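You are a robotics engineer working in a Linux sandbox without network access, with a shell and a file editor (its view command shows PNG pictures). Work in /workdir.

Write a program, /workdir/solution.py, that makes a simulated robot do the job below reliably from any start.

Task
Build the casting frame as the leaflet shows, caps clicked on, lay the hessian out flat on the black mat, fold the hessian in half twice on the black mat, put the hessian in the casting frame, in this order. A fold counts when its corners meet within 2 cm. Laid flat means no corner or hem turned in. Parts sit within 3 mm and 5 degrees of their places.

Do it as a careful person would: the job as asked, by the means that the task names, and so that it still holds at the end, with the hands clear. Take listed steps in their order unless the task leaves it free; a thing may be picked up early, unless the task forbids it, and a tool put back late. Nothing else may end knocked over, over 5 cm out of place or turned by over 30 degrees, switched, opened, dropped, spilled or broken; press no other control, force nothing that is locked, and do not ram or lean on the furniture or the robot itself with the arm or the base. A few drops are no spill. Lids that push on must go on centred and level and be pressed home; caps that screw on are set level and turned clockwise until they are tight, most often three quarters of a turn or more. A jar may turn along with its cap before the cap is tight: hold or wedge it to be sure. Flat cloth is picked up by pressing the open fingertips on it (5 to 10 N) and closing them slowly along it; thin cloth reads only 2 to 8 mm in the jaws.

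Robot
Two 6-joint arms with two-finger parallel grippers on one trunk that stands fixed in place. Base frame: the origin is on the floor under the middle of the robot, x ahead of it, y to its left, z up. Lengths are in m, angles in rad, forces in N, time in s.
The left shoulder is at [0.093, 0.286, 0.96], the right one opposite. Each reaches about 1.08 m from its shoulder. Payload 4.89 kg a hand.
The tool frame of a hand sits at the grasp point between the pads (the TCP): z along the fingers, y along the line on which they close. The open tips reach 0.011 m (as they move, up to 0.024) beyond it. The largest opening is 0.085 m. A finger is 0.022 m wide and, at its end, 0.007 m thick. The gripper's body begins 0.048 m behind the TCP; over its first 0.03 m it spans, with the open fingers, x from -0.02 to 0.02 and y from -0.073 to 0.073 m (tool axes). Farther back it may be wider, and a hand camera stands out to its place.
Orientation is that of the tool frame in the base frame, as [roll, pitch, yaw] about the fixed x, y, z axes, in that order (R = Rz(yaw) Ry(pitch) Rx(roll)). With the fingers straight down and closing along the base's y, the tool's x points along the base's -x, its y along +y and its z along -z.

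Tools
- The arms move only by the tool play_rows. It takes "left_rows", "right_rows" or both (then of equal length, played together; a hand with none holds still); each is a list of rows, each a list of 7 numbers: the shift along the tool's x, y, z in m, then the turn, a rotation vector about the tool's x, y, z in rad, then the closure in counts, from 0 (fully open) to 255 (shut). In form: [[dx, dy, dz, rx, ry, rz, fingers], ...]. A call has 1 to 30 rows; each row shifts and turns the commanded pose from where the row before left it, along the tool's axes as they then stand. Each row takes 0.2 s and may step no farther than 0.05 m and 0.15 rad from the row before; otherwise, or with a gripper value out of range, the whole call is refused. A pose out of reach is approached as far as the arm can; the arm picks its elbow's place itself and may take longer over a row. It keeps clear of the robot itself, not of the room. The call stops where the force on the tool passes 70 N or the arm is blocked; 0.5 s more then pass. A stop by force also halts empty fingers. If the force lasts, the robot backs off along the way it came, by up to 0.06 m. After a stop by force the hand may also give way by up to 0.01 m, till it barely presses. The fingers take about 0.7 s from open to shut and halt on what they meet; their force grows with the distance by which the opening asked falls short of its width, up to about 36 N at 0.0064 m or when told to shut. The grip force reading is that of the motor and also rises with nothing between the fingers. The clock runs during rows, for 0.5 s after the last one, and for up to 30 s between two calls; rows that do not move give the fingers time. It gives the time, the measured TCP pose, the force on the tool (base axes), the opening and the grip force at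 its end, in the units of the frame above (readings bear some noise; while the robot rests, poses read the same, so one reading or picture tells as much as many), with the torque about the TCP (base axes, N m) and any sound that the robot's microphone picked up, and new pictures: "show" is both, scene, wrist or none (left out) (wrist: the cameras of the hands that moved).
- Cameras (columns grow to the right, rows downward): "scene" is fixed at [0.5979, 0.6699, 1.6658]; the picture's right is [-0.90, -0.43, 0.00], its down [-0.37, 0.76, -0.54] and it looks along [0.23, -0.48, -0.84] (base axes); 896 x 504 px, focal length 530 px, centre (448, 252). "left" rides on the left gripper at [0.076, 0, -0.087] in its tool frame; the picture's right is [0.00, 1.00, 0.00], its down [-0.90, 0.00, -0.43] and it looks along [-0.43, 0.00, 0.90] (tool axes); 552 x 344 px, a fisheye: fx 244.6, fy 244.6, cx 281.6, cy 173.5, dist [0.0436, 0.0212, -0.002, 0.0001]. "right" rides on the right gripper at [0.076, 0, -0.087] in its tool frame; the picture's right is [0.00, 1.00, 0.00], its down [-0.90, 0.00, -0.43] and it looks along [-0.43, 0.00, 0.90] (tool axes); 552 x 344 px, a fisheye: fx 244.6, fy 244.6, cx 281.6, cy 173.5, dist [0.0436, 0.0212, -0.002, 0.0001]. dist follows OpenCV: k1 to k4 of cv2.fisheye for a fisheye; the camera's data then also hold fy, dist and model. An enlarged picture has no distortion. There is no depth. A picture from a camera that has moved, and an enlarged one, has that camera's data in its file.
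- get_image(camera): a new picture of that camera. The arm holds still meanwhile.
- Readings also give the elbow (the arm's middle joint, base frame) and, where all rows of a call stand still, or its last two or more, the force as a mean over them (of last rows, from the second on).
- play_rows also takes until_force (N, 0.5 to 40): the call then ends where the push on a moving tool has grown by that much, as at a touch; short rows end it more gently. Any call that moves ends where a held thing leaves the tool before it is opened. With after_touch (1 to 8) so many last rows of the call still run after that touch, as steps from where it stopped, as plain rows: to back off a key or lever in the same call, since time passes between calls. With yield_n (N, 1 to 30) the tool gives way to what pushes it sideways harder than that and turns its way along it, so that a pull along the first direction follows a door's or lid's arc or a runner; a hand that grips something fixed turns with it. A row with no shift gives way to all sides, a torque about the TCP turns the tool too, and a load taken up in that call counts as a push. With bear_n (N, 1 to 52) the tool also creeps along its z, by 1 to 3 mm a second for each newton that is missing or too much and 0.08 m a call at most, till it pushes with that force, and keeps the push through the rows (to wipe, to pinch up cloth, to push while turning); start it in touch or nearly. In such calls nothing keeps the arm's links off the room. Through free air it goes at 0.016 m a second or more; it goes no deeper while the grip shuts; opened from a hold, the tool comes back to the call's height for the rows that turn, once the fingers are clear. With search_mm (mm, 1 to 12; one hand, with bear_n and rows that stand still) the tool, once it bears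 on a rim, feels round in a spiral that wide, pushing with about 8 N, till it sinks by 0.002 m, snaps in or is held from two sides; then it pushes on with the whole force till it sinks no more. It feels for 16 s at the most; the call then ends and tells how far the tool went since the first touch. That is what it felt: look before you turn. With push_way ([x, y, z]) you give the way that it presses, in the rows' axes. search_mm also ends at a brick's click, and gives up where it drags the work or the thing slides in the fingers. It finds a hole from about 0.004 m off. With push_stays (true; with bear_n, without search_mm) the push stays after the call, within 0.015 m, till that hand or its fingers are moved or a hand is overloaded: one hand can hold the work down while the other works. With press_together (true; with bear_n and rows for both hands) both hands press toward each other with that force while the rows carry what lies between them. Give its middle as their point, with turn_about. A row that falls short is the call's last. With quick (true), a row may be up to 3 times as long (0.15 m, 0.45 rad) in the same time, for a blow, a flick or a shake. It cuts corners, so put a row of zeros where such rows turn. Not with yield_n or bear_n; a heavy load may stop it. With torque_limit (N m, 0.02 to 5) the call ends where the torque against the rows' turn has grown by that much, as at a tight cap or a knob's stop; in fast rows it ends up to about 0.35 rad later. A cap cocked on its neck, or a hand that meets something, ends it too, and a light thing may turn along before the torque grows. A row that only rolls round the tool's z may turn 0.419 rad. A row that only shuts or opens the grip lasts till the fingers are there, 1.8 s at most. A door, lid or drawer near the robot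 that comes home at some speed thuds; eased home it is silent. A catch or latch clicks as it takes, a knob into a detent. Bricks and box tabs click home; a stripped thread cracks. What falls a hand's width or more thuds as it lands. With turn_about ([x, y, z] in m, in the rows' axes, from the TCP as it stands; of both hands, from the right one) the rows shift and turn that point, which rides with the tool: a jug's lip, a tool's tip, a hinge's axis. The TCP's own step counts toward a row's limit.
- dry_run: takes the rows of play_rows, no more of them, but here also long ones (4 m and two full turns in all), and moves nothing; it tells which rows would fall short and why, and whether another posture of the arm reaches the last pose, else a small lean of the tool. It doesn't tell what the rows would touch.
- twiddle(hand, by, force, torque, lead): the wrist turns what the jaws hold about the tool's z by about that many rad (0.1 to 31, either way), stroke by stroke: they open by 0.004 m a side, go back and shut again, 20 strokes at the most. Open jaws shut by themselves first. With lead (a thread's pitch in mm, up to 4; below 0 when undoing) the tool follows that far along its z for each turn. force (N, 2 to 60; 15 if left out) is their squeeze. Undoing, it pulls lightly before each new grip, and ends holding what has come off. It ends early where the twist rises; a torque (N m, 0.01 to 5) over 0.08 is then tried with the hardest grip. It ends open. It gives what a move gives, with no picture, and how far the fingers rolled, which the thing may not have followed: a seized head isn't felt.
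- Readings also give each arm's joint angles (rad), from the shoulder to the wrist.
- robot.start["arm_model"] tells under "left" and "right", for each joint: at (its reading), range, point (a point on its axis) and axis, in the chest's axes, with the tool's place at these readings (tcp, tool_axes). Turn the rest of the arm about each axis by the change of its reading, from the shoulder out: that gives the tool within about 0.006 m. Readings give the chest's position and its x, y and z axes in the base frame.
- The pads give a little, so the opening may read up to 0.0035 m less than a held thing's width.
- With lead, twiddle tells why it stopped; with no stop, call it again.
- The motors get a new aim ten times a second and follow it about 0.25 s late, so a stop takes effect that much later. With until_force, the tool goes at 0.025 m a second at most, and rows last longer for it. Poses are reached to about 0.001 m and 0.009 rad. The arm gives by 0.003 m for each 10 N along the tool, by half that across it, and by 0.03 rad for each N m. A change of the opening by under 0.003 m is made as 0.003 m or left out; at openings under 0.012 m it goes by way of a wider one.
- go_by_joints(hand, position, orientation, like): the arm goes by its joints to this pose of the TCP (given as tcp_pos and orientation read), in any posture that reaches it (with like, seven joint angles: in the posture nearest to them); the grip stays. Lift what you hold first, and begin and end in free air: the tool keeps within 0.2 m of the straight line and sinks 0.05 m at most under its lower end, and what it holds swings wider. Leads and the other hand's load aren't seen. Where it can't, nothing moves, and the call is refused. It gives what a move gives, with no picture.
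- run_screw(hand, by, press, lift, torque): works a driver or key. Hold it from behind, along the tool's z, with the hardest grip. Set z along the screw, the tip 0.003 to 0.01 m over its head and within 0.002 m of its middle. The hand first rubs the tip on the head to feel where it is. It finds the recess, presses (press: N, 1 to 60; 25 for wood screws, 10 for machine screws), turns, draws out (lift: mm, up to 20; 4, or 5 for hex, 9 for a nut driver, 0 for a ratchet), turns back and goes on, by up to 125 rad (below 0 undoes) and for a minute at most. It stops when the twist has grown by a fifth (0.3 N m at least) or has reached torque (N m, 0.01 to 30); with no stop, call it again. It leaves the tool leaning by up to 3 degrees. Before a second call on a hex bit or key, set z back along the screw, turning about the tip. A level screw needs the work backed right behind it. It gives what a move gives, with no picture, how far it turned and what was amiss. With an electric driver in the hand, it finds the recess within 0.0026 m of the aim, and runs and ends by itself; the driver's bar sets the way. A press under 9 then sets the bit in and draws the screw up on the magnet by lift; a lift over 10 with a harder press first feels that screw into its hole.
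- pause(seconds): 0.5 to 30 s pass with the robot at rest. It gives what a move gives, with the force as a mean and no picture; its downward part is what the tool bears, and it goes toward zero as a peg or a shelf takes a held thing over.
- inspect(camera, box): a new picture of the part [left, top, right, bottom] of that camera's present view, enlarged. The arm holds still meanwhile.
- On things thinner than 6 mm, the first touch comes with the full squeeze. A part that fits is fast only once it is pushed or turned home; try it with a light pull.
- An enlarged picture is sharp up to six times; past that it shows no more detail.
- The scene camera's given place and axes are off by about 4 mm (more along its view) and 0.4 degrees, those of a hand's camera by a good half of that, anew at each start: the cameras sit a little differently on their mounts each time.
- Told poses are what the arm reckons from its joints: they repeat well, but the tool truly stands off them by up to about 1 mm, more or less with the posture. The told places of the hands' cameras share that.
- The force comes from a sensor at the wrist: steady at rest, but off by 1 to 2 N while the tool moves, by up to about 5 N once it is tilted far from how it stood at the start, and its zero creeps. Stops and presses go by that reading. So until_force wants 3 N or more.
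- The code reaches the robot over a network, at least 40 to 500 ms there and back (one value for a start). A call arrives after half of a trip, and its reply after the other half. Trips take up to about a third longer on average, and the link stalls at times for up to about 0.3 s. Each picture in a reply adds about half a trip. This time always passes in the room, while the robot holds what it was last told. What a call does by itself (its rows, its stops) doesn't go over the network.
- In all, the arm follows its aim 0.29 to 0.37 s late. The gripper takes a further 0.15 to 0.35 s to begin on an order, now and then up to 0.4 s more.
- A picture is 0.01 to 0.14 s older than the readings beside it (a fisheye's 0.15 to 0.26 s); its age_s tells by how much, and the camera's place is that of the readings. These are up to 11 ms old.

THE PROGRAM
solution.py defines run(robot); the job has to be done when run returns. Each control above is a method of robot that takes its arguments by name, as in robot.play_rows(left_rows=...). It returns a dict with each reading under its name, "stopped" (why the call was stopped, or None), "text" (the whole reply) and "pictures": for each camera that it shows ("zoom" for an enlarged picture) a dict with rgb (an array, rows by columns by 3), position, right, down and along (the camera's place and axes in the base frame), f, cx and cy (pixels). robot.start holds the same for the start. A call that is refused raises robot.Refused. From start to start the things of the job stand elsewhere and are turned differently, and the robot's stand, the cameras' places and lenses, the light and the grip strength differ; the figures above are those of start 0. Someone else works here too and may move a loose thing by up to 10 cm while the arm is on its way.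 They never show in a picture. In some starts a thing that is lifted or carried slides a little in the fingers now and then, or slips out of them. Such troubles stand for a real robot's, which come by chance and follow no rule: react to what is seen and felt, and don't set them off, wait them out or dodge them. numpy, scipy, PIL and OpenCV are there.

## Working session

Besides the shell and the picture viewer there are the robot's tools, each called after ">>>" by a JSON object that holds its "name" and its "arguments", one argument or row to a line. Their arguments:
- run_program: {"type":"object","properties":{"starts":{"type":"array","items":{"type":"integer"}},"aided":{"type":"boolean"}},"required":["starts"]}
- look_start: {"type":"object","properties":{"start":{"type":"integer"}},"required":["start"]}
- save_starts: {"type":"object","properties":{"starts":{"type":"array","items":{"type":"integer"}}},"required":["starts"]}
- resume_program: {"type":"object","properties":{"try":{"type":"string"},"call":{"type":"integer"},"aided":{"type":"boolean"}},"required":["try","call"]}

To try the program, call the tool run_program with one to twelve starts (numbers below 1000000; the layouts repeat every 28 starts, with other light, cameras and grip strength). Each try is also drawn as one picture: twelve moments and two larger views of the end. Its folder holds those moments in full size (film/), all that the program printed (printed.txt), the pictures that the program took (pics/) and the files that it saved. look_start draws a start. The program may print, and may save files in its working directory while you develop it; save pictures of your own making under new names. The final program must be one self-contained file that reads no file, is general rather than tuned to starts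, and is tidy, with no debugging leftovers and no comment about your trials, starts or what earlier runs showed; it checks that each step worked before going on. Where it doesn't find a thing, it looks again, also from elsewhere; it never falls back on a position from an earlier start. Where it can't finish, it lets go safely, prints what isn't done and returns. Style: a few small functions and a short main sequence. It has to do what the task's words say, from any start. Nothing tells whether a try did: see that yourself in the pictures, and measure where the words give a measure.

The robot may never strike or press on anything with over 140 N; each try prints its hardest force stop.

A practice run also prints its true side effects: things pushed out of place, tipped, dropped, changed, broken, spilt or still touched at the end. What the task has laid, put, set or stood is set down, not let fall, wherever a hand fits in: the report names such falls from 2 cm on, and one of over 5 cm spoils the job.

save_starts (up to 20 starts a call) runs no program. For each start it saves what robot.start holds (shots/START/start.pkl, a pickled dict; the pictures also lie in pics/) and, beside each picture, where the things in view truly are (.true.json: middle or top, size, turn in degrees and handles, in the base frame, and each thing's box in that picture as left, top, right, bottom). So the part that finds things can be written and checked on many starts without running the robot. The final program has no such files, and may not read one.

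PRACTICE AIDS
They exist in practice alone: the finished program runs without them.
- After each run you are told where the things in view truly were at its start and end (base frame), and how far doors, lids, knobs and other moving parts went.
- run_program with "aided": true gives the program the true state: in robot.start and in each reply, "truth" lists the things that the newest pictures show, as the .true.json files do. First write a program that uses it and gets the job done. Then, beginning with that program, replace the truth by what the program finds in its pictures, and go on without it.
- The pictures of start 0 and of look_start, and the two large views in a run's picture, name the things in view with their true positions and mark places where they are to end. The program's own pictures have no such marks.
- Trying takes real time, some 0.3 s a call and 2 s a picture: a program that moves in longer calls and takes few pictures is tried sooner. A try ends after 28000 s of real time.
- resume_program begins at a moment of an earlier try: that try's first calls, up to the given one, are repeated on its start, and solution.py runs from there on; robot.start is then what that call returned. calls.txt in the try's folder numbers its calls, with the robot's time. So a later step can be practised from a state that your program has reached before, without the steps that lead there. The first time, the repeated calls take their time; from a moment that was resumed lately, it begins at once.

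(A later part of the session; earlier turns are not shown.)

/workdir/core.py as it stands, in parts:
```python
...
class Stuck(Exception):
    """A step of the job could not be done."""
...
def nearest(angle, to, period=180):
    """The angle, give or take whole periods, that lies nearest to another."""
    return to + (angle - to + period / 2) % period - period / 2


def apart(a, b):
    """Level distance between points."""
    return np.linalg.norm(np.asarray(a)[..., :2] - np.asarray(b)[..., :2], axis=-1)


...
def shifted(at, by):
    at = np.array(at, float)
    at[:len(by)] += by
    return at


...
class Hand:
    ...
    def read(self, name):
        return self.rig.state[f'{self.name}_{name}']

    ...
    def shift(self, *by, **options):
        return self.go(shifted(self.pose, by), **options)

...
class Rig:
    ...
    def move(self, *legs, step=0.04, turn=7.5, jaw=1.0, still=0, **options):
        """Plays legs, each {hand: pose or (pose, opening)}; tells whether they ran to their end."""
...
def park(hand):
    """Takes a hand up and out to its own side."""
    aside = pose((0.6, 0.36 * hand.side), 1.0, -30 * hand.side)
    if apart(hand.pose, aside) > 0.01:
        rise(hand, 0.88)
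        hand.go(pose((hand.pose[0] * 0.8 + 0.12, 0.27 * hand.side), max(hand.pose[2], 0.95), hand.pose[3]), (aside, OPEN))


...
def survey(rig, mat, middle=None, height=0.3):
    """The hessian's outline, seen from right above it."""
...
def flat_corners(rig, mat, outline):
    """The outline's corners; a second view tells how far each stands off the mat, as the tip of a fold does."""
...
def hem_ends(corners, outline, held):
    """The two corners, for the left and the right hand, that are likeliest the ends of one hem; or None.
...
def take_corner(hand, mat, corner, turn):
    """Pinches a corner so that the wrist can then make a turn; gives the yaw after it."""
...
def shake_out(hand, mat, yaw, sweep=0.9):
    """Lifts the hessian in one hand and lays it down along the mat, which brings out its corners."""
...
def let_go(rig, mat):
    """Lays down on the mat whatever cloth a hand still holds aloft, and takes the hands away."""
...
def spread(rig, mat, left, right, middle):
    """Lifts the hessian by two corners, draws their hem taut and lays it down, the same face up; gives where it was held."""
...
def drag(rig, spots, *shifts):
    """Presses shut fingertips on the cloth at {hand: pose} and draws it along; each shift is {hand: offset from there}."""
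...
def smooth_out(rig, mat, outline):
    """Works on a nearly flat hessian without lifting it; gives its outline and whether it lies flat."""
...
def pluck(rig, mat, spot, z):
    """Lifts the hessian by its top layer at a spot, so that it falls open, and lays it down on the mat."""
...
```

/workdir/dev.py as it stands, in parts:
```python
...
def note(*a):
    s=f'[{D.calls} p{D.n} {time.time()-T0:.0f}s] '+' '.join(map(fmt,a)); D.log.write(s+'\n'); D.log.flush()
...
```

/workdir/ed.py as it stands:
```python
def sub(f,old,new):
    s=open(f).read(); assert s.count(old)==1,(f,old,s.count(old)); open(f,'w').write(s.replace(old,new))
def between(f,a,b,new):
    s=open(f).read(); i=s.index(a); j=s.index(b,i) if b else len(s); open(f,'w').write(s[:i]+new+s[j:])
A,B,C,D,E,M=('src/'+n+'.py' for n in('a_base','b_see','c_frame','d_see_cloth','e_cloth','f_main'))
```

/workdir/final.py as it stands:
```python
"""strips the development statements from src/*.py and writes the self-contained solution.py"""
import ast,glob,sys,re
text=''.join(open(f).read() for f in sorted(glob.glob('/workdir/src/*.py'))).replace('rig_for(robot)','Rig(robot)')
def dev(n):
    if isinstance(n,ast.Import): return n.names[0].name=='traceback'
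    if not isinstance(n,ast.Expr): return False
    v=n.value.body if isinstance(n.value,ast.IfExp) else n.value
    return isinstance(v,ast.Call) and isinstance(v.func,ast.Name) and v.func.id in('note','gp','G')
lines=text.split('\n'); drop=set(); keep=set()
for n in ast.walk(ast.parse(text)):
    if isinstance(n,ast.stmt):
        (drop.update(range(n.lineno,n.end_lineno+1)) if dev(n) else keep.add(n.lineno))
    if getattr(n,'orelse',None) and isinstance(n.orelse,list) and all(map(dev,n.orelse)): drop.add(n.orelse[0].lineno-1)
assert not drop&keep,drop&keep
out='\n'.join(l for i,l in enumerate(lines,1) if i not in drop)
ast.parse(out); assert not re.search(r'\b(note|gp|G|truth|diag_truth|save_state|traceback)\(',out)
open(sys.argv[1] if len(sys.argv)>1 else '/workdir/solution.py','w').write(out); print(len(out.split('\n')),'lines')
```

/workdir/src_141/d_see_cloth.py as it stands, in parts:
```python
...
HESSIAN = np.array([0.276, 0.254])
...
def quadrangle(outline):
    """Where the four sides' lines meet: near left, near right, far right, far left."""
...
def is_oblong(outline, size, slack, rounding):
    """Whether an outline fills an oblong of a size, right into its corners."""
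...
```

```bash
cd /workdir && cat > e_tmp.py <<'EOF'
from ed import *
between(E,'def drag(rig','def tug(rig','''def drag(rig, spots, *shifts):
    """Presses both hands' shut fingertips on the cloth at {hand: pose} and draws it along; each shift is {hand: offset from there}."""
    if apart(*spots.values()) < 0.16:
        raise Slipped
    if not rig.move({hand: (shifted(at, (0, 0.03 * hand.side, 0.1)), 0) for hand, at in spots.items()},
                    {hand: shifted(at, (0, 0, 0.006)) for hand, at in spots.items()}, still=1):
        raise Slipped
    rig.move(dict.fromkeys(spots), still=6, bear_n=5)
    note('press', *spots)
    rig.move(*[{hand: shifted(hand.pose, by) for hand, by in shift.items()} for shift in shifts], step=0.003, bear_n=5, still=2)
    note('drawn', *spots)
    rig.move({hand: shifted(hand.pose, (0, 0, 0.05)) for hand in spots})


''')
between(E,'def lay_out(rig','def fold_lengthwise','''def shake_open(rig, mat, outline, held, missed):
    """Lifts the rumpled hessian by two corners, by one or by its middle and lays it down again; gives where it was held."""
    corners = flat_corners(rig, mat, outline)
    ends = hem_ends(corners, outline, held)
    note('corners', [(c.tip.round(3), round(c.doubt, 4)) for c in corners]); gp('lay')
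    park(rig.left)
    if not corners or missed > (1 if ends else 0) or is_oblong(outline, HESSIAN / 2, 0.03, 0.03):
        note('pluck')
        pluck(rig, mat, innermost(outline), mat.z + 0.005)
    elif ends:
        return spread(rig, mat, *ends, outline.mean(0))
    else:
        hand = rig.left if corners[0].tip[1] > mat.y else rig.right
        shake_out(hand, mat, take_corner(hand, mat, corners[0], nearest(-90 * hand.side - corners[0].inward, 0, 360)))
    return []


def lay_out(rig, mat):
    """Lays the hessian out flat on the mat; gives its corners."""
    held, missed = [], 0
    for _ in range(4 * TRIES):
        try:
            outline = survey(rig, mat)
            gp('laid')
            outline, flat = smooth_out(rig, mat, outline)
            if flat:
                return quadrangle(outline)
            held, missed = shake_open(rig, mat, outline, held, missed), 0
        except Slipped:
            note('SLIPPED lay')
            held, missed = [], (missed + 1) % 3
            let_go(rig, mat)
    raise Stuck('the hessian would not lie flat')


''')
EOF
python3 e_tmp.py && cat src/d_see_cloth.py && cat src/b_see.py
```

```text
# ---------------------------------------------------------------- finding the mat and the hessian

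HESSIAN = np.array([0.276, 0.254])
MAT = np.array([0.32, 0.37, 0.002])
Mat = namedtuple('Mat', 'near y z edge')            # x of its near side, y of its middle, its top, x of the table's edge


def runs_of(flags, along):
    """The stretches of a line over which flags hold, as (from, to)."""
    ends = np.flatnonzero(np.diff(np.r_[0, flags, 0])).reshape(-1, 2)
    return [(along[a], along[b - 1]) for a, b in ends if b - a > 8]


def see_mat(picture, z):
    """The black mat and the table's edge, told by the green of the table; or None."""
    grid = plane_grid(on_plane(picture, (276, 200), z), 0.26, z, 0.001)
    redness, blueness, _ = cv2.split(sample(picture, shades(picture), grid))
    green = (redness + blueness < -0.18) & (2 * redness - blueness < 0.55)
    strips = runs_of(green[:, 160:360].mean(1) > 0.5, grid[:, 0, 0])
    if not strips:
        return None
    edge, near = strips[0]
    beside = (grid[:, 0, 0] > near + 0.01) & (grid[:, 0, 0] < near + 0.15)
    for right, left in runs_of(green[beside].mean(0) < 0.5, grid[0, :, 1]):
        if abs(left - right - MAT[1]) < 0.02:
            return Mat(near, (left + right) / 2, z, edge)
    return None


def colour_cast(picture, mat):
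    """What the light and the camera add to all shades, told by the grey along the mat's near side."""
    points = [[(mat.near + 0.01, mat.y + y, mat.z) for y in np.linspace(-0.17, 0.17, 60)]]
    return np.nanmedian(sample(picture, shades(picture), points), (0, 1)) * (1, 1, 0)


def see_hessian(picture, low, high, z):
    """The hessian's outline within a box, anticlockwise with a point every mm; or None."""
    grid = plane_grid(np.add(low, high) / 2, np.subtract(high, low).max() / 2, z, 0.0007)
    image = np.nan_to_num(sample(picture, shades(picture), grid) - picture['cast'])
    redness, blueness, light = cv2.split(image)
    inside = np.all((grid[..., :2] > low) & (grid[..., :2] < high), -1)
    cloth = blobs(cv2.erode(np.uint8(inside & (blueness < -0.27) & (redness > 0.07) & (redness + blueness < -0.08)), disc(9)), 1500)
    if sum(map(cv2.contourArea, cloth)) < 8000:
        return None
    seeds = np.int32(cv2.erode(np.uint8((blueness > -0.14) | (redness < -0.08) | (redness + blueness > 0.06)), disc(5)) | ~inside)
    cv2.fillPoly(seeds, cloth, 2)
    regions = cv2.watershed(np.uint8(np.clip(np.dstack([light * 45, 128 + 120 * image[..., :2]]), 0, 255)), seeds)
    pixels = blobs(cv2.morphologyEx(np.uint8(regions != 1), cv2.MORPH_OPEN, disc(3)))[0]
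    outline = gaussian_filter1d(grid[pixels[:, 1], pixels[:, 0], :2], 1.5, axis=0, mode='wrap')
    way = np.r_[0, np.cumsum(apart(outline[1:], outline[:-1]))]
    return np.array([np.interp(np.arange(0, way[-1], 0.001), way, part) for part in outline.T]).T


def is_puckered(picture, outline, z):
    """Whether a dark crease shows within the outline, as beside a corner that is tucked under."""
    grid = plane_grid(outline.mean(0), 0.2, z, 0.001)
    light = np.nan_to_num(sample(picture, shades(picture), grid)[..., 2])
    within = cv2.fillPoly(np.zeros(light.shape, np.uint8), [np.int32(1000 * (outline - grid[0, 0, :2])[:, ::-1])], 1)
    return (cv2.morphologyEx(light, cv2.MORPH_BLACKHAT, disc(9)) * cv2.erode(within, disc(9))).max() > 0.2


def sharp_corners(outline):
    """The outline's corners, as (index, bearing into the cloth, angle)."""
    def arms(reach):
        ahead, behind = (np.roll(outline, k, 0) - outline for k in (-reach, reach))
        return bearing(ahead.T), (bearing(behind.T) - bearing(ahead.T)) % 360
    (_, close), (ahead, wide) = arms(10), arms(25)
    tips = (close == minimum_filter1d(close, 41, mode='wrap')) & (wide < 150)
    return [(i, ahead[i] + wide[i] / 2, wide[i]) for i in np.flatnonzero(tips)]


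def quadrangle(outline):
    """Where the four sides' lines meet: near left, near right, far right, far left."""
    centre, _, turn = cv2.minAreaRect(np.float32(outline))
    lines = []
    for facing in nearest(turn, 0, 90) + np.array([90, 180, 270, 0]):
        out, along = (outline - centre) @ heading(facing), (outline - centre) @ heading(facing + 90)
        side = outline[(out > 0) & (np.abs(along) < 0.75 * along.max())]
        dx, dy, x, y = cv2.fitLine(np.float32(side * 1000), cv2.DIST_L1, 0, 0.01, 0.01).ravel()
        lines.append(np.cross((x / 1000, y / 1000, 1), (dx, dy, 0)))
    meets = np.cross(lines, np.roll(lines, -1, 0))
    return meets[:, :2] / meets[:, 2:]


def extent(corners):
    """A quadrangle's length away from the robot and its width."""
    return apart(corners, np.roll(corners, 1, 0)).reshape(2, 2).mean(0)


def is_oblong(outline, size, slack, rounding):
    """Whether an outline fills an oblong of a size, right into its corners."""
    corners = quadrangle(outline)
    filled = cv2.contourArea(np.float32(outline)) / cv2.contourArea(np.float32(corners))
    blunt = apart(outline[:, None], corners).min(0).max()
    misfit = np.abs(np.sort(extent(corners)) - np.sort(size)).max()
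    note('oblong', corners, extent(corners), filled, blunt, misfit)
    return misfit < slack and blunt < rounding and abs(filled - 1) < 0.04


# ---------------------------------------------------------------- finding the frame's parts

# hole: from the middle; tongue: below the top; redness and darkest: against the base's wood; contrast: against the table
Fence = namedtuple('Fence', 'name length hole tongue redness darkest contrast')
LONG = Fence('long fence', 0.248, 0.108, 0.018, (0.13, 0.55), -3, 0.2)
SHORT = Fence('short fence', 0.218, 0.093, 0.0, (-0.36, -0.07), -0.75, 0.4)
THICK, TALL, TONGUE = 0.018, 0.036, 0.026           # a fence's section, and the length of a tongue
CAP = 0.018                                         # a cap's width and height
INLAY = np.array([0.097, 0.082])                    # half the size of the blue inlay
INLAY_TOP, BASE_TOP, PIN_TOP = 0.019, 0.018, 0.066  # above the table
Frame = namedtuple('Frame', 'centre yaw table wood')    # wood: the shades of the base's rim


def inlay_outline(picture, z):
    """The outline of the blue patch that has the inlay's size, or None."""
    rgb = cv2.GaussianBlur(picture['rgb'].astype(np.float32), (0, 0), 0.9)
    for outline in blobs(rgb[..., 2] > rgb[..., 0], 3000) + blobs(shades(picture)[..., 1] > 0.12, 3000):
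        size = sorted(cv2.minAreaRect(np.float32(on_plane(picture, outline, z)[:, :2]))[1], reverse=True)
        if np.abs(size / (2 * INLAY) - 1).max() < 0.2:
            return outline[::max(1, len(outline) // 200)]
    return None


def inlay_guess(picture, outline, z):
    centre, size, yaw = cv2.minAreaRect(np.float32(on_plane(picture, outline, z)[:, :2]))
    return np.array([*centre, z, nearest(yaw + 90 * (size[1] > size[0]), 0)])


def fit_inlay(views, guess):
    """From (picture, outline) pairs: the inlay's x, y, z and yaw, the error of the camera's mount, the misfit."""
    def misfit(p):
        local = [(on_plane(remounted(picture, p[4:]), outline, p[2]) - p[:3]) @ spin(p[3]) for picture, outline in views]
        return 1000 * np.r_[(np.abs(np.vstack(local)[:, :2]) - INLAY).max(1), p[4:7], 0.6 * p[7:]]
    best = least_squares(misfit, np.r_[guess, np.zeros(6)], loss='soft_l1', x_scale=np.r_[[1e-3] * 3, 0.1, [1e-3] * 6])
    return best.x[:4], best.x[4:], np.percentile(np.abs(best.fun), 80) / 1000


def rim_shades(pictures, inlay):
    """The shades of the bare wood round the inlay."""
    rim = [[(side * (INLAY[0] + 0.012), y, 0) for y in np.linspace(-0.06, 0.06, 9)] for side in (1, -1)]
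    points = inlay[:3] + np.array(rim) @ spin(inlay[3]).T
    return np.nanmedian([sample(picture, shades(picture), points) for picture in pictures], (0, 1, 2))


def standing_edges(kind, gap):
    """For each edge of a fence's top, points just inside and just outside it; the origin is the top's middle."""
    run, edges = np.linspace(-1, 1, 24), []
    for sign in (1, -1):
        ring = np.array([*heading(172 * run), 0 * run]).T
        edges += [[np.c_[run * (kind.length / 2 - TONGUE), 0 * run + sign * (THICK / 2 + d), 0 * run] for d in (-gap, gap)],
                  [np.c_[0 * run + sign * (kind.length / 2 + d), run * 0.006, 0 * run - kind.tongue] for d in (-gap, gap)],
                  [ring * (0.0037 - d) + (sign * kind.hole, 0, -kind.tongue) for d in (-gap, gap)]]
    return np.array(edges)


def fallen_edges(kind, gap):
    """The same for a fence on its side, its top toward -y: the sides, the tongues' ends and the shoulders."""
    run, edges = np.linspace(-1, 1, 24), []
    tongues = TALL / 4 if kind.tongue else -TALL / 4
    for sign in (1, -1):
        edges += [[np.c_[run * (kind.length / 2 - TONGUE), 0 * run + sign * (TALL / 2 + d), 0 * run] for d in (-gap, gap)]]
        edges += [[np.c_[0 * run + sign * (end + d), y + run * 0.006, 0 * run] for d in (-gap, gap)]
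                  for end, y in ((kind.length / 2, tongues), (kind.length / 2 - TONGUE, -tongues))]
    return np.array(edges)


def edge_steps(picture, image, edges, origins, turns):
    """For fences at several places: the image's mean step from outside to inside across each edge."""
    points = origins[:, None] + edges.reshape(-1, 3) @ turns.swapaxes(1, 2)
    values = sample(picture, image, points).reshape(len(points), *edges.shape)
    return np.nan_to_num(values[:, :, 0] - values[:, :, 1]).mean(2)


def fit_fence(picture, kind, middle, turn, spread, edges=standing_edges):
    """Lays a fence on the picture's edges, starting from its upper face's middle and its axes.

    Gives the shift (m) and the turn (degrees) in those axes, which spread limits, and the steps in
    colour across the three pairs of edges.
    """
    def steps(moves, gap):
        turns = turn @ Rotation.from_rotvec(moves[:, 3:], degrees=True).as_matrix()
        return edge_steps(picture, image, edges(kind, gap), middle + moves[:, :3] @ turn.T, turns)
    image, random = shades(picture), np.random.default_rng(0)
    pixel = np.linalg.norm(middle - picture['position']) / picture['f']
    trials = random.uniform(-1, 1, (3000, 6)) * spread
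    for gap in np.geomspace(0.0025, max(0.0004, 0.8 * pixel), 9):
        elite = trials[np.argsort(-np.sqrt(np.linalg.norm(steps(trials, gap), axis=-1)) @ np.tile([2, 1, 1], 2))[:40]]
        trials = elite[random.integers(20, size=500)] + 0.6 * np.subtract(*elite[random.integers(40, size=(2, 500))])
    best = np.median(elite, 0)
    return best, steps(best[None], 0.002)[0].reshape(2, 3, 3).swapaxes(0, 1)


def fit_level(picture, kind, middle, yaw, spread, edges):
    """x, y and yaw of a level fence whose upper face's middle is near a point, and the steps across its edges."""
    move, steps = fit_fence(picture, kind, middle, spin(yaw), (*spread[:2], 0, 0, 0, spread[2]), edges)
    return np.array([*(middle + spin(yaw) @ move[:3])[:2], yaw + move[5]]), steps


def strips(mask, grid, length, beyond, beside, least):
    """Middles and yaws of the mask's strips of a length; what goes on beyond or beside one counts against it."""
    def kernel(yaw):
        along, across, _ = np.abs(plane_grid((0, 0), 0.15, 0, grid[1, 0, 0] - grid[0, 0, 0]) @ spin(yaw)).transpose(2, 0, 1)
        parts = ((1, (across < 0.007) & (along < length / 2)),
                 (-beyond, (across < 0.007) & (np.abs(along - length / 2 - 0.016) < 0.009)),
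                 (-beside, (np.abs(across - 0.034) < 0.004) & (along < length / 2)))
        return np.float32(sum(weight * part / part.sum() for weight, part in parts))
    yaws = np.arange(-150, 30, 2.0)
    scores = np.array([cv2.filter2D(np.float32(mask), -1, kernel(yaw)) for yaw in yaws])
    while scores.max() > least:
        turn, row, column = np.unravel_index(scores.argmax(), scores.shape)
        note('strip', scores.max(), grid[row, column], yaws[turn]) if beside else 0
        along, across, _ = np.abs((grid - grid[row, column]) @ spin(yaws[turn])).transpose(2, 0, 1)
        scores[:, (along < 0.15) & (across < 0.017 + beside * 0.02)] = 0
        yield grid[row, column], yaws[turn]


def fence_shades(picture, frame, z):
    """A level grid of points in view, and their redness and light against the base's wood."""
    grid = plane_grid(on_plane(picture, (276, 250), z), 0.42, z, 0.002)
    redness, _, light = cv2.split(np.nan_to_num(sample(picture, shades(picture), grid) - frame.wood, nan=-5))
    return grid, redness, light


def see_fences(picture, kind, frame):
    """x, y and yaw of the fences of a kind that stand on the table."""
    grid, redness, light = fence_shades(picture, frame, frame.table + TALL)
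    ridge = cv2.morphologyEx(light, cv2.MORPH_TOPHAT, disc(15)) > kind.contrast
    found = []
    for middle, yaw in strips(ridge & (redness > kind.redness[0]) & (redness < kind.redness[1]), grid, kind.length, 0.25, 0, 0.55):
        fence, steps = fit_level(picture, kind, middle, yaw, (0.022, 0.006, 3), standing_edges)
        sides, ends, holes = steps[..., 2]
        if min(sides.min(), ends.max(), holes.max()) > 0.22:
            found.append(fence)
    return found


def see_strays(picture, kind, frame):
    """x, y and yaw of what has the colour and the length of a kind of fence, however it lies; the likeliest first."""
    grid, redness, light = fence_shades(picture, frame, frame.table + (THICK + TALL) / 2)
    mask = (redness > kind.redness[0]) * (redness < kind.redness[1]) * np.clip(light - kind.darkest, 0, 1)
    found = []
    for middle, yaw in strips(mask, grid, kind.length - 0.01, 0.6, 0.5, 0.73):
        along, across, _ = np.abs((grid - middle) @ spin(yaw)).transpose(2, 0, 1)
        dx, dy, x, y = cv2.fitLine(np.float32(grid[(mask > 0.7) & (along < 0.085) & (across < 0.028)][:, :2]), cv2.DIST_L2, 0, 0.001, 0.001).ravel()
        found.append(np.array([x, y, nearest(bearing((dx, dy)), yaw)], float))
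    return found


def on_its_side(picture, kind, stray, table):
    """x, y and yaw of a stray fence if it lies flat on its side, or None."""
    def plainness(fit):
        sides, ends, shoulders = fit[1][..., 2]
        return min(sides.max(), *ends, *shoulders)
    best = max((fit_level(picture, kind, np.r_[stray[:2], table + THICK], stray[2] + turn, (0.015, 0.015, 5), fallen_edges)
                for turn in (0, 180)), key=plainness)
    note('on its side', best[0], best[1][..., 2].ravel())
    return best[0] if plainness(best) > 0.25 else None


def see_caps(picture, z):
    """The middles of the red caps, taken to lie at a height."""
    redness = shades(picture)[..., 0]
    found = []
    for outline in blobs(cv2.morphologyEx(np.uint8(redness > 0.72), cv2.MORPH_OPEN, disc(3)), 25):
        pixel, size, _ = cv2.minAreaRect(outline)
        middle = on_plane(picture, pixel, z)
        size = np.array(size) / picture['f'] * ((middle - picture['position']) @ picture['along'])
        if 0.8 * CAP < size.min() and size.max() < 1.9 * CAP and 1 < outline.min() and outline.max() < len(redness) - 2:
            found.append(middle)
    return found
```

```bash
cd /workdir && cat src/c_frame.py
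```

```text
# ---------------------------------------------------------------- building the frame

LOOKOUTS = [pose((0.84, 0.22), 1.12, 0, (8, 0)), pose((0.70, 0.38), 1.10), pose((0.74, 0.0), 1.10),
            pose((0.78, 0.50), 1.08, -90), pose((0.80, 0.15), 1.05, -130)]
TRAVEL = 0.13           # height of the TCP over the table on the way
REACH = 1.12            # from an arm's root to the farthest thing that it takes
TRIES = 5
END_GRIP = 0.06         # from the middle of a fence that is too far away to be taken under the camera
GIVE = np.array([0.00012, 0.00012, 0, 0, 0, 1.2])       # how far a hand yields for each N and N m


def rise(hand, z):
    if hand.pose[2] < z:
        hand.shift(0, 0, z - hand.pose[2])


def park(hand):
    """Takes a hand up and out to its own side."""
    aside = pose((0.6, 0.36 * hand.side), 1.0, -30 * hand.side)
    if apart(hand.pose, aside) > 0.01:
        rise(hand, 0.88)
        hand.go(pose((hand.pose[0] * 0.8 + 0.12, 0.27 * hand.side), max(hand.pose[2], 0.95), hand.pose[3]), (aside, OPEN))


def search(hand, see, what, lookouts=LOOKOUTS):
    """Looks from one place after another till see(picture) gives something."""
    for lookout in lookouts:
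        hand.go((lookout, OPEN), still=1)
        found = see(hand.look(172, 172))
        if len(found):
            return found
    raise Unseen(f'no {what} is to be seen')


def camera_over(point, z, yaw, tilt=0):
    """The pose from which the upper middle of the hand's picture falls on a point."""
    at = pose(point, z, yaw, -tilt * heading(yaw))
    camera, gaze = at[:3] + axes(at) @ CAMERA, axes(at) @ (-0.26, 0, 0.97)
    return shifted(at, (point[:3] - camera - gaze * (point[2] - camera[2]) / gaze[2])[:2])


def find_frame(hand, z=TABLE + INLAY_TOP):
    """Measures the base from several sides; the same pictures tell how the camera sits on the hand."""
    def see(picture):
        outline = inlay_outline(picture, z)
        return [] if outline is None else inlay_guess(picture, outline, z)
    for _ in range(TRIES):
        guess, views = search(hand, see, 'base', LOOKOUTS[1:]), []
        for yaw, height, tilt in ((60, 0.19, 12), (0, 0.17, 0), (-40, 0.24, -10), (-90, 0.19, 8), (-150, 0.17, 0)):
            hand.go(camera_over(guess, z + height, yaw, tilt), still=2)
            picture = hand.look(130, 130)
            views += [(picture, outline) for outline in [inlay_outline(picture, z)] if outline is not None]
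        if len(views) >= 4:
            inlay, error, misfit = fit_inlay(views, guess)
            note('frame', inlay, error * 1000, misfit)
            if misfit < 0.0012:
                hand.mount_error += error
                return Frame(inlay[:2], inlay[3], inlay[2] - INLAY_TOP, rim_shades([picture for picture, _ in views], inlay))
    raise Stuck('the base could not be measured')


def on_frame(frame, x, y, height):
    return np.r_[frame.centre, frame.table] + spin(frame.yaw) @ (x, y, height)


def inset(points, frame):
    """How far points lie within the inlay's edges; below zero outside it."""
    return (INLAY - np.abs((np.asarray(points)[..., :2] - frame.centre) @ spin(frame.yaw)[:2, :2])).min(-1)


def loose(things, hand, frame):
    """Those of the things that are off the base and within the hand's reach, the nearest first."""
    return sorted((thing for thing in things if inset(thing, frame) < -0.03 and apart(thing, hand.root) < REACH), key=lambda thing: thing[0])


def close_in(hand, see, thing, lookout):
    """Looks at a thing from nearby till it is seen where it was expected; gives it, or None."""
    for _ in range(TRIES):
        hand.go(*lookout(thing), still=2)
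        seen = see(hand.look())
        if not seen:
            return None
        before, thing = thing, min(seen, key=lambda other: apart(other, thing))
        note('closer', thing)
        if apart(thing, before) < 0.008:
            return thing
    return None


def grasp(hand, at, opening, width):
    """Goes along the fingers to a pose and shuts them on a part; tells whether it is in the jaws."""
    hand.go((backed(at, 0.06), opening))
    hand.settle(backed(at, 0.032))
    if not hand.feel(at, 6):
        hand.grip(0, jaw=0.004)
        note('gripped', hand)
        if 0.002 < hand.width - width < 0.012:
            hand.shift(0, 0, 0.008, step=0.003, still=3)
            note('raised', hand)
        if hand.holds(width):
            return True
        hand.grip(opening, jaw=0.004)
    hand.go(backed(at, 0.075))
    return False


def set_down(hand, at, table):
    """Lowers the held part onto the table and lets go."""
    rise(hand, table + TRAVEL)
    hand.go(shifted(at, (0, 0, hand.pose[2] - at[2])), shifted(at, (0, 0, 0.05)), step=0.03)
    hand.feel(shifted(at, (0, 0, -0.015)), 8)
    note('set down', hand)
    hand.grip(hand.width + 0.02, jaw=0.004)
    rise(hand, table + TRAVEL)


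def staging(frame, offset, height):
    """The pose for standing a fence beyond the base, where an upright hand reaches it."""
    across = nearest(frame.yaw + 90, -60)
    return pose(on_frame(frame, 0.172, 0, 0)[:2] - offset * heading(across), frame.table + height, across)


def lift_clear(hand, stray, frame):
    """Takes a fence however it lies and lays it down in the open; tells whether the jaws got it."""
    at = pose(stray, frame.table + TIP, nearest(stray[2], -60))
    hand.go((shifted(at, (0, 0, 0.14)), 0.052), shifted(at, (0, 0, 0.09)), still=1)
    hand.feel(at)
    hand.shift(0, 0, 0.003)
    hand.grip(0, jaw=0.004)
    note('lift clear', hand)
    held = hand.width > THICK / 2
    if not held:
        hand.grip(0.052)
    hand.shift(0, 0, 0.1, step=0.015)
    if held:
        set_down(hand, staging(frame, 0, TIP), frame.table)
    return held


def drag_clear(hand, stray, frame):
    """Presses the open fingertips on a fence and draws it into the open."""
    def pressing(middle, yaw):
        leans = np.outer(range(46), unit(middle[:2] - hand.root[:2]))
        for at in (backed(pose(middle[:2] + 0.0003 * lean, frame.table + THICK, yaw, lean), 0.016) for lean in leans):
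            if hand.slack(at) > 0.009:
                return at
        raise Stuck('a fence has fallen out of reach')
    nearer = heading(nearest(stray[2], bearing(hand.root[:2] - stray[:2])))
    start = pressing(stray[:2] + 0.025 * nearer, nearest(stray[2] - 90, 0))
    goal = pressing(on_frame(frame, 0.172, 0.025, 0), frame.yaw)
    hand.go((shifted(start, (0, 0, 0.11)), 0.07), shifted(start, (0, 0, 0.05)), still=1)
    hand.feel(shifted(start, (0, 0, -0.015)))
    note('pressing', hand)
    hand.go(shifted(goal, (0, 0, hand.pose[2] - start[2])), step=0.005, turn=2, bear_n=5, still=1)
    note('dragged', hand)
    rise(hand, frame.table + TRAVEL)


def hand_over(rig, frame):
    """Passes a fence that the left hand holds on its side to the right hand, which stands it beside the base."""
    left, right = rig.left, rig.right
    spot = on_frame(frame, -0.01, -0.168, TALL)
    middle = spot + (0, 0, 0.075)
    giving = backed(pose(middle[:2] + (0.04, 0), middle[2], 0, (0, -45)), 0.014)
    taking = backed(pose(middle[:2] - (0.03, 0), middle[2], 0, (0, 45)), 0.018)
    rise(left, frame.table + TRAVEL)
    left.go(shifted(giving, (0, 0, 0.03)), giving, step=0.03, still=1)
    right.go((backed(taking, 0.2), 0.05))
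    taken = left.holds(TALL) and grasp(right, taking, 0.05, THICK)
    G(rig, 'handover'); note('handover', left, right)
    if taken:
        left.grip(0.06, jaw=0.006)
        left.go(backed(giving, 0.08), shifted(backed(giving, 0.08), (0, 0.12, 0.06)))
        if right.holds(THICK):
            set_down(right, pose(spot[:2] - (0.03, 0), spot[2], 0), frame.table)
    park(right)
    if left.holds(TALL):
        set_down(left, pose(spot[:2] + (0.04, 0), frame.table + TIP, 0), frame.table)


def unfitted(picture, kind, frame, fitted):
    """The fences of a kind in view, however they lie, but for those on their pins; fitted: (place, yaw) of these."""
    def is_fitted(stray, place, yaw):
        ends = stray[:2] + np.outer((-0.08, 0.08), heading(stray[2]))
        seen_at = on_plane(picture, project(picture, place), frame.table + TALL)
        return np.abs((ends - seen_at[:2]) @ heading(yaw + 90)).max() < 0.016
    return [stray for stray in see_strays(picture, kind, frame) if not any(is_fitted(stray, *seat) for seat in fitted)]


def stand_up(rig, kind, frame, fitted, stray=None):
    """Does the next thing toward standing up a fence that has fallen."""
    def see(picture):
        return [stray for stray in unfitted(picture, kind, frame, fitted) if apart(stray, hand.root) < REACH]
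    hand = rig.left
    stray = search(hand, see, kind.name)[0] if stray is None else stray
    hand.go(camera_over(np.r_[stray[:2], frame.table], frame.table + 0.2, nearest(stray[2], -10)), still=2)
    picture = hand.look()
    stray = next((other for other in see(picture) if apart(other, stray) < 0.03), stray)
    lying = on_its_side(picture, kind, stray, frame.table)
    note('stray', stray, lying, [(t['centre'], t['yaw'], t['tilt']) for t in truth(kind.name)])
    if lying is not None:
        stray, at = lying, pose(lying[:2] + 0.04 * heading(lying[2]), frame.table + TIP, nearest(lying[2], 0, 360))
        if hand.slack(at) > 0.008 and abs(at[3]) < 135:
            hand.go(shifted(at, (0, 0, 0.12)))
            if grasp(hand, at, TALL + 0.014, TALL):
                return hand_over(rig, frame)
    if hand.slack(pose(stray, frame.table + TIP)) < 0.008 or not lift_clear(hand, stray, frame):
        drag_clear(hand, stray, frame)


def fence_grip(hand, fence, kind, table):
    """How far from its middle a fence is taken, and the pose and opening, tipped over it as far as the reach needs."""
    for offset, most in ((kind.hole - CAMERA[0], 29), (END_GRIP, 60)):
        top = fence[:2] - offset * heading(fence[2])
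        outward = heading(fence[2] + 90) * np.sign(heading(fence[2] + 90) @ (top - hand.root[:2]))
        for tilt in range(most):
            cos, sin = heading(tilt)
            depth = 0.022 * cos ** 2
            excess = (depth + THICK / 2 * sin) * sin / cos
            at = pose(top, table + TALL, fence[2], tilt * outward)
            at = backed(shifted(at, -excess / 2 * np.r_[cos * outward, sin]), TIP - depth)
            if hand.slack(at) > 0.009:
                return offset, at, THICK * cos + excess + 0.008
    raise Stuck(f'a {kind.name} is out of reach')


def take_fence(hand, kind, frame):
    """Takes the nearest standing fence of a kind; gives how far from its middle, or None if that failed."""
    def see(picture):
        return loose(see_fences(picture, kind, frame), hand, frame)
    def over(fence):
        hover = backed(fence_grip(hand, fence, kind, frame.table)[1], 0.075)
        return shifted(hover, (0, 0, max(0, frame.table + TRAVEL - hover[2]))), hover
    fence = close_in(hand, see, search(hand, see, kind.name)[0], over)
    if fence is None:
        return None
    offset, at, opening = fence_grip(hand, fence, kind, frame.table)
    return offset if grasp(hand, at, opening, THICK) else None


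def fence_in_hand(hand, kind, offset):
    """How far the held fence's middle lies from the TCP along the fence; None if it is not seen there."""
    at, turn = hand.pose, axes(hand.pose) @ np.diag([-1.0, 1, -1])
    move, steps = fit_fence(hand.look(100, 100), kind, at[:3] + turn @ (offset, 0, -0.003), turn, (0.02, 0.0015, 0.01, 0, 0, 0))
    _, ends, holes = np.linalg.norm(steps, axis=-1)
    note('in hand', move[:3] * 1000, np.linalg.norm(steps, axis=-1).ravel(), hand.width, [(t['centre'], t['tilt']) for t in truth(kind.name)])
    return offset + move[0] if hand.holds(THICK) and ends.max() > 0.45 and holes.max() > 0.2 else None


def jiggle(hand, radius, **options):
    """Spirals out round the hand's place and comes back."""
    at = hand.pose
    hand.go(*[shifted(at, min(1, angle / 450) * radius * heading(angle)) for angle in range(90, 811, 45)], at, still=2, **options)


def thread(hand, kind, entry, floor, outward):
    """Lowers the held fence over its pins step by step, yielding sideways; tells whether it can be let go.

    An end that catches on a pin's top is jiggled onto it; one that catches lower down is drawn off the other fence.
    """
    hand.go(None, still=3)
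    free, jiggles, shifts = hand.load, 0, 0
    for _ in range(100):
        load, at = hand.load - free, hand.pose
        pitching = load[3:5] @ heading(at[3] + 90)
        note('thread', hand)
        if at[2] < floor or not hand.holds(THICK) or max(jiggles, shifts) > 8:
            break
        if np.hypot(*load[:2]) > 3 or abs(load[5]) > 0.2:
            hand.shift(*(load * GIVE)[[0, 1, 2, 5]], still=2)
        elif load[2] < 2.5 and abs(pitching) < 0.16:
            hand.shift(0, 0, -0.0018, still=2)
        elif at[2] > entry - 0.006:
            jiggle(hand, 0.0018 + 0.0003 * jiggles)
            jiggles += 1
            note('caught')
        elif kind is LONG:
            break
        else:
            aside = 0.0012 * np.sign(pitching) * heading(at[3]) + 0.0006 * outward
            hand.go(shifted(at, (0, 0, 0.002)), shifted(at, (*aside, 0.002)), still=2)
            shifts += 1
            note('caught low')
    return hand.holds(THICK) and hand.pose[2] < entry - 0.006 and shifts <= 8


def lower_on_pin(hand, home, force):
    """Presses down toward a pose, jiggling where that is not reached; tells whether it was."""
    for radius in (0.002, 0.002, 0.003, 0.004, None):
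        hand.feel(shifted(home, (0, 0, -0.012)), force)
        note('down', hand, home[:4])
        if hand.pose[2] < home[2] + 0.003:
            return True
        if radius:
            jiggle(hand, radius, bear_n=6)
            note('jiggled', hand)
    return False


def press_home(hand, kind, place, yaw):
    """Presses both ends of a fence down with the shut fingertips; gives how far they lie over their height."""
    heights = []
    for end in (1, -1):
        at = pose(place[:2] + end * (kind.hole - 0.03) * heading(yaw), place[2] + TIP, yaw)
        hand.go((shifted(at, (0, 0, 0.035)), 0), shifted(at, (0, 0, 0.02)))
        lower_on_pin(hand, at, 15)
        heights.append(hand.pose[2] - at[2])
        rise(hand, at[2] + 0.035)
    note('pressed home', np.array(heights) * 1000, [(t['centre'], t['tilt']) for t in truth(kind.name)])
    return np.array(heights)


def seat_fence(hand, kind, offset, place, yaw, frame):
    """Lowers the held fence onto its two pins, its top's middle to a place; tells whether it is on them."""
    hand.go(pose(place[:2] - offset * heading(yaw), frame.table + TRAVEL, yaw), still=2, step=0.03)
    offset = fence_in_hand(hand, kind, offset)
    if offset is None:
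        return False
    home = pose(place[:2] - offset * heading(yaw), place[2] + 0.002, yaw)
    entry, outward = home[2] + PIN_TOP - BASE_TOP - TALL / 2 + kind.tongue, unit(place[:2] - frame.centre)
    hand.settle(shifted(home, (0, 0, entry + 0.008 - home[2])))
    if not thread(hand, kind, entry, home[2] + 0.005, outward):
        return False
    hand.feel(shifted(hand.pose, (0, 0, -0.012)), 6)
    hand.shift(*0.0022 * outward, still=1)
    note('home', hand, home[:4])
    hand.grip(0.032, jaw=0.005)
    rise(hand, place[2] + 0.07)
    for _ in range(3):
        heights = press_home(hand, kind, place, yaw)
        if heights.max() < 0.002:
            break
    rise(hand, frame.table + TRAVEL)
    return np.abs(heights).max() < 0.004


def make_room(hand, frame, place):
    """Draws the two long fences apart, and away from a short fence's place, as far as their pins let them."""
    for side in (1, -1):
        at = pose(on_frame(frame, 0, side * SHORT.hole, 0), frame.table + BASE_TOP + TALL + 0.002, frame.yaw)
        hand.go(shifted(at, (0, 0, 0.09)))
        if grasp(hand, at, THICK + 0.01, THICK):
            hand.go(shifted(at, 0.0025 * (unit(at[:2] - frame.centre) - unit(place[:2] - frame.centre))), still=2)
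            note('room', hand)
            hand.grip(0.03, jaw=0.005)
        rise(hand, frame.table + TRAVEL)


def clear_base(rig, kind, frame, fitted):
    """Takes away a fence that lies on the base or against it."""
    for _ in range(TRIES):
        rig.left.go((camera_over(on_frame(frame, 0, 0, 0), frame.table + 0.3, 0), OPEN), still=2)
        strays = [stray for stray in unfitted(rig.left.look(172, 172), kind, frame, fitted)
                  if inset(stray[:2] + np.outer(np.linspace(-0.5, 0.5, 9), kind.length * heading(stray[2])), frame).max() > -0.045]
        note('on base', strays)
        if not strays:
            return
        stand_up(rig, kind, frame, fitted, strays[0])
    raise Stuck(f'a {kind.name} lies in the way')


def fit_a_fence(rig, kind, place, yaw, frame, fitted):
    """Brings a fence onto its pins; one that can only be taken by its end is first stood nearer."""
    hand = rig.left
    for _ in range(3 * TRIES):
        try:
            offset = take_fence(hand, kind, frame)
        except Unseen:
            stand_up(rig, kind, frame, fitted)
            continue
        if offset is None:
            continue
        spot, by_end = hand.pose, offset == END_GRIP
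        rise(hand, frame.table + TRAVEL)
        if not by_end and hand.holds(THICK) and seat_fence(hand, kind, offset, place, yaw, frame):
            return
        if hand.holds(THICK):
            set_down(hand, staging(frame, offset, TALL) if by_end else spot, frame.table)
        else:
            note('LOST', truth(kind.name))
            clear_base(rig, kind, frame, fitted)
        if kind is SHORT and not by_end:
            make_room(hand, frame, place)
    raise Stuck(f'a {kind.name} would not go on its pins')


def pins(frame):
    """Where the middles of the four caps belong."""
    return [on_frame(frame, x * LONG.hole, y * SHORT.hole, BASE_TOP + TALL + CAP / 2) for x in (1, -1) for y in (-1, 1)]


def cap_grip(cap, caps, frame):
    """The pose at which the fingers, coming down beside a cap, stay clearest of the other caps and the frame."""
    def room(aside, yaw):
        fingers = [cap[:2] + side * out * heading(yaw + 90) + (aside + along) * heading(yaw)
                   for side in (-1, 1) for out in (0.016, 0.028) for along in (-0.011, 0, 0.011)]
        to_frame = inset(fingers, frame) if inset(cap, frame) > 0 else -0.033 - inset(fingers, frame)
        clear = min([0.008, *to_frame] + [apart(fingers, other).min() - CAP / 2 for other in caps if apart(other, cap) > 0.012])
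        return clear - 1e-5 * abs(yaw + 90) - 0.7 * abs(aside)
    aside, yaw = max(itertools.product((0, -0.004, 0.004), frame.yaw + np.arange(-135, 45, 15)), key=lambda grip: room(*grip))
    return pose(cap[:2] + aside * heading(yaw), cap[2] - CAP / 2 + 0.004 + TIP, yaw)


def take_cap(hand, frame, edge):
    """Takes a loose cap from the table or from between the fences; gives the way from its middle to the TCP, or None."""
    def see(picture):
        def seen_at(points, height):
            return on_plane(picture, project(picture, points), frame.table + height + CAP / 2)
        seen = [cap for cap in see_caps(picture, frame.table + CAP / 2)
                if apart(cap, seen_at(pins(frame), 0)).min() > 0.012 and cap[0] > edge]
        caps[:] = [cap for cap in (seen_at(cap, INLAY_TOP) for cap in seen) if inset(cap, frame) > 0] + loose(seen, hand, frame)
        return caps
    def over(cap):
        at = cap_grip(cap, caps, frame)
        return [shifted(at, (*0.05 * heading(at[3]), 0.0825))]
    caps = []
    cap = close_in(hand, see, search(hand, see, 'loose cap', LOOKOUTS[1:] + LOOKOUTS[:1])[0], over)
    if cap is not None:
        at = cap_grip(cap, caps, frame)
        if grasp(hand, at, CAP + 0.012, CAP):
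            return at[:3] - cap
    return None


def fit_a_cap(hand, pin, frame, edge):
    for _ in range(2 * TRIES):
        offset = take_cap(hand, frame, edge)
        if offset is None:
            continue
        spot = hand.pose
        rise(hand, frame.table + 0.11)
        home = np.r_[pin + offset, spot[3], 0, 0]
        hand.go(shifted(home, (0, 0, 0.03)), step=0.03)
        hand.settle(shifted(home, (0, 0, 0.018)))
        note('cap above', hand, [(t['centre'], t['tilt']) for t in truth('pin cap')])
        hand.rig.sounds.clear()
        if hand.holds(CAP) and lower_on_pin(hand, home, 18) and 'snap' in hand.rig.sounds:
            hand.grip(0.03, jaw=0.005)
            rise(hand, frame.table + 0.11)
            return
        note('CAP FAILED', hand, hand.rig.sounds)
        if hand.holds(CAP):
            set_down(hand, spot, frame.table)
    raise Stuck('a cap would not click on')


def bare_pins(hand, frame):
    """The pins on which no cap is seen, from whichever side."""
    bare = pins(frame)
    for yaw in (0, -90, 60):
        if bare:
            hand.go((camera_over(on_frame(frame, 0, 0, TALL), frame.table + 0.24, yaw), OPEN), still=2)
            caps = see_caps(hand.look(140, 140), bare[0][2])
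            bare = [pin for pin in bare if all(apart(cap, pin) > 0.006 for cap in caps)]
            note('bare', len(bare))
    return bare


def build_frame(rig, frame, edge):
    hand = rig.left
    for kind, x, y, yaw in ((LONG, 0, SHORT.hole, frame.yaw), (SHORT, LONG.hole, 0, nearest(frame.yaw + 90, -60))):
        seats = [(on_frame(frame, side * x, side * y, BASE_TOP + TALL), yaw) for side in (-1, 1)]
        for done, seat in enumerate(seats):
            fit_a_fence(rig, kind, *seat, frame, seats[:done])
    bare = pins(frame)
    for _ in range(TRIES):
        for pin in bare:
            fit_a_cap(hand, pin, frame, edge)
        bare = bare_pins(hand, frame)
        if not bare:
            return
    raise Stuck('a cap will not stay on')
```

```bash
cd /workdir && cat > e_tmp.py <<'EOF'
from ed import *
sub(E,"missed > (1 if ends else 0) or","missed > 1 or")
sub(D,"def quadrangle(outline):",'''def innermost(outline):
    """The point of the cloth that lies deepest within its outline."""
    points = (outline[::25, None] + outline[::25]).reshape(-1, 2) / 2
    return max(points, key=lambda point: cv2.pointPolygonTest(np.float32(outline), point.tolist(), True))


def quadrangle(outline):''')
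EOF
python3 e_tmp.py && python3 mk.py && python3 final.py && python3 -m pyflakes solution.py; python3 - <<'EOF'
import ast,re
s=open('/workdir/solution.py').read()
t=ast.parse(s)
names=[]
for n in t.body:
    if isinstance(n,ast.Assign):
        for x in ast.walk(n.targets[0]):
            if isinstance(x,ast.Name): names.append(x.id)
    elif isinstance(n,(ast.FunctionDef,ast.ClassDef)): names.append(n.name)
print([n for n in names if len(re.findall(r'\b'+n+r'\b',s))<2])
# undefined names
import builtins
defined=set(names)|set(dir(builtins))
for n in ast.walk(t):
    if isinstance(n,(ast.Import,ast.ImportFrom)): defined|={a.asname or a.name for a in n.names}
    if isinstance(n,ast.Name) and isinstance(n.ctx,ast.Store): defined.add(n.id)
    if isinstance(n,ast.arg): defined.add(n.arg)
    if isinstance(n,ast.FunctionDef): defined.add(n.name)
    if isinstance(n,ast.ExceptHandler) and n.name: defined.add(n.name)
print({n.id for n in ast.walk(t) if isinstance(n,ast.Name)}-defined)
import sys; sys.path.insert(0,'/workdir')
import solution, numpy as np
a=np.linspace(0,2*np.pi,900); print(solution.innermost(np.c_[0.7+0.1*np.cos(a),0.05*np.sin(a)]))
print(max(map(len,s.split('\n'))))
EOF
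cat drv_full.py; cat mk.py
```

```text
1478 lines
['UP']
set()
[7.00174726e-01 3.05294701e-07]
148
import sys; sys.path.insert(0,'/workdir')
import dev, core
def run(robot):
    core.run(robot)
import glob
open('/workdir/core.py','w').write(''.join(open(f).read() for f in sorted(glob.glob('/workdir/src/*.py'))))
python3.13: No module named pyflakes
```

```bash
cd /workdir && sed -i '/^UP = /d' src/a_base.py && grep -n "UP\b" dev.py | head -3; python3 mk.py && python3 final.py && cp solution.py solution_144.py && cp -r src src_144 && python3 -c "import solution"
```

```text
1477 lines
```

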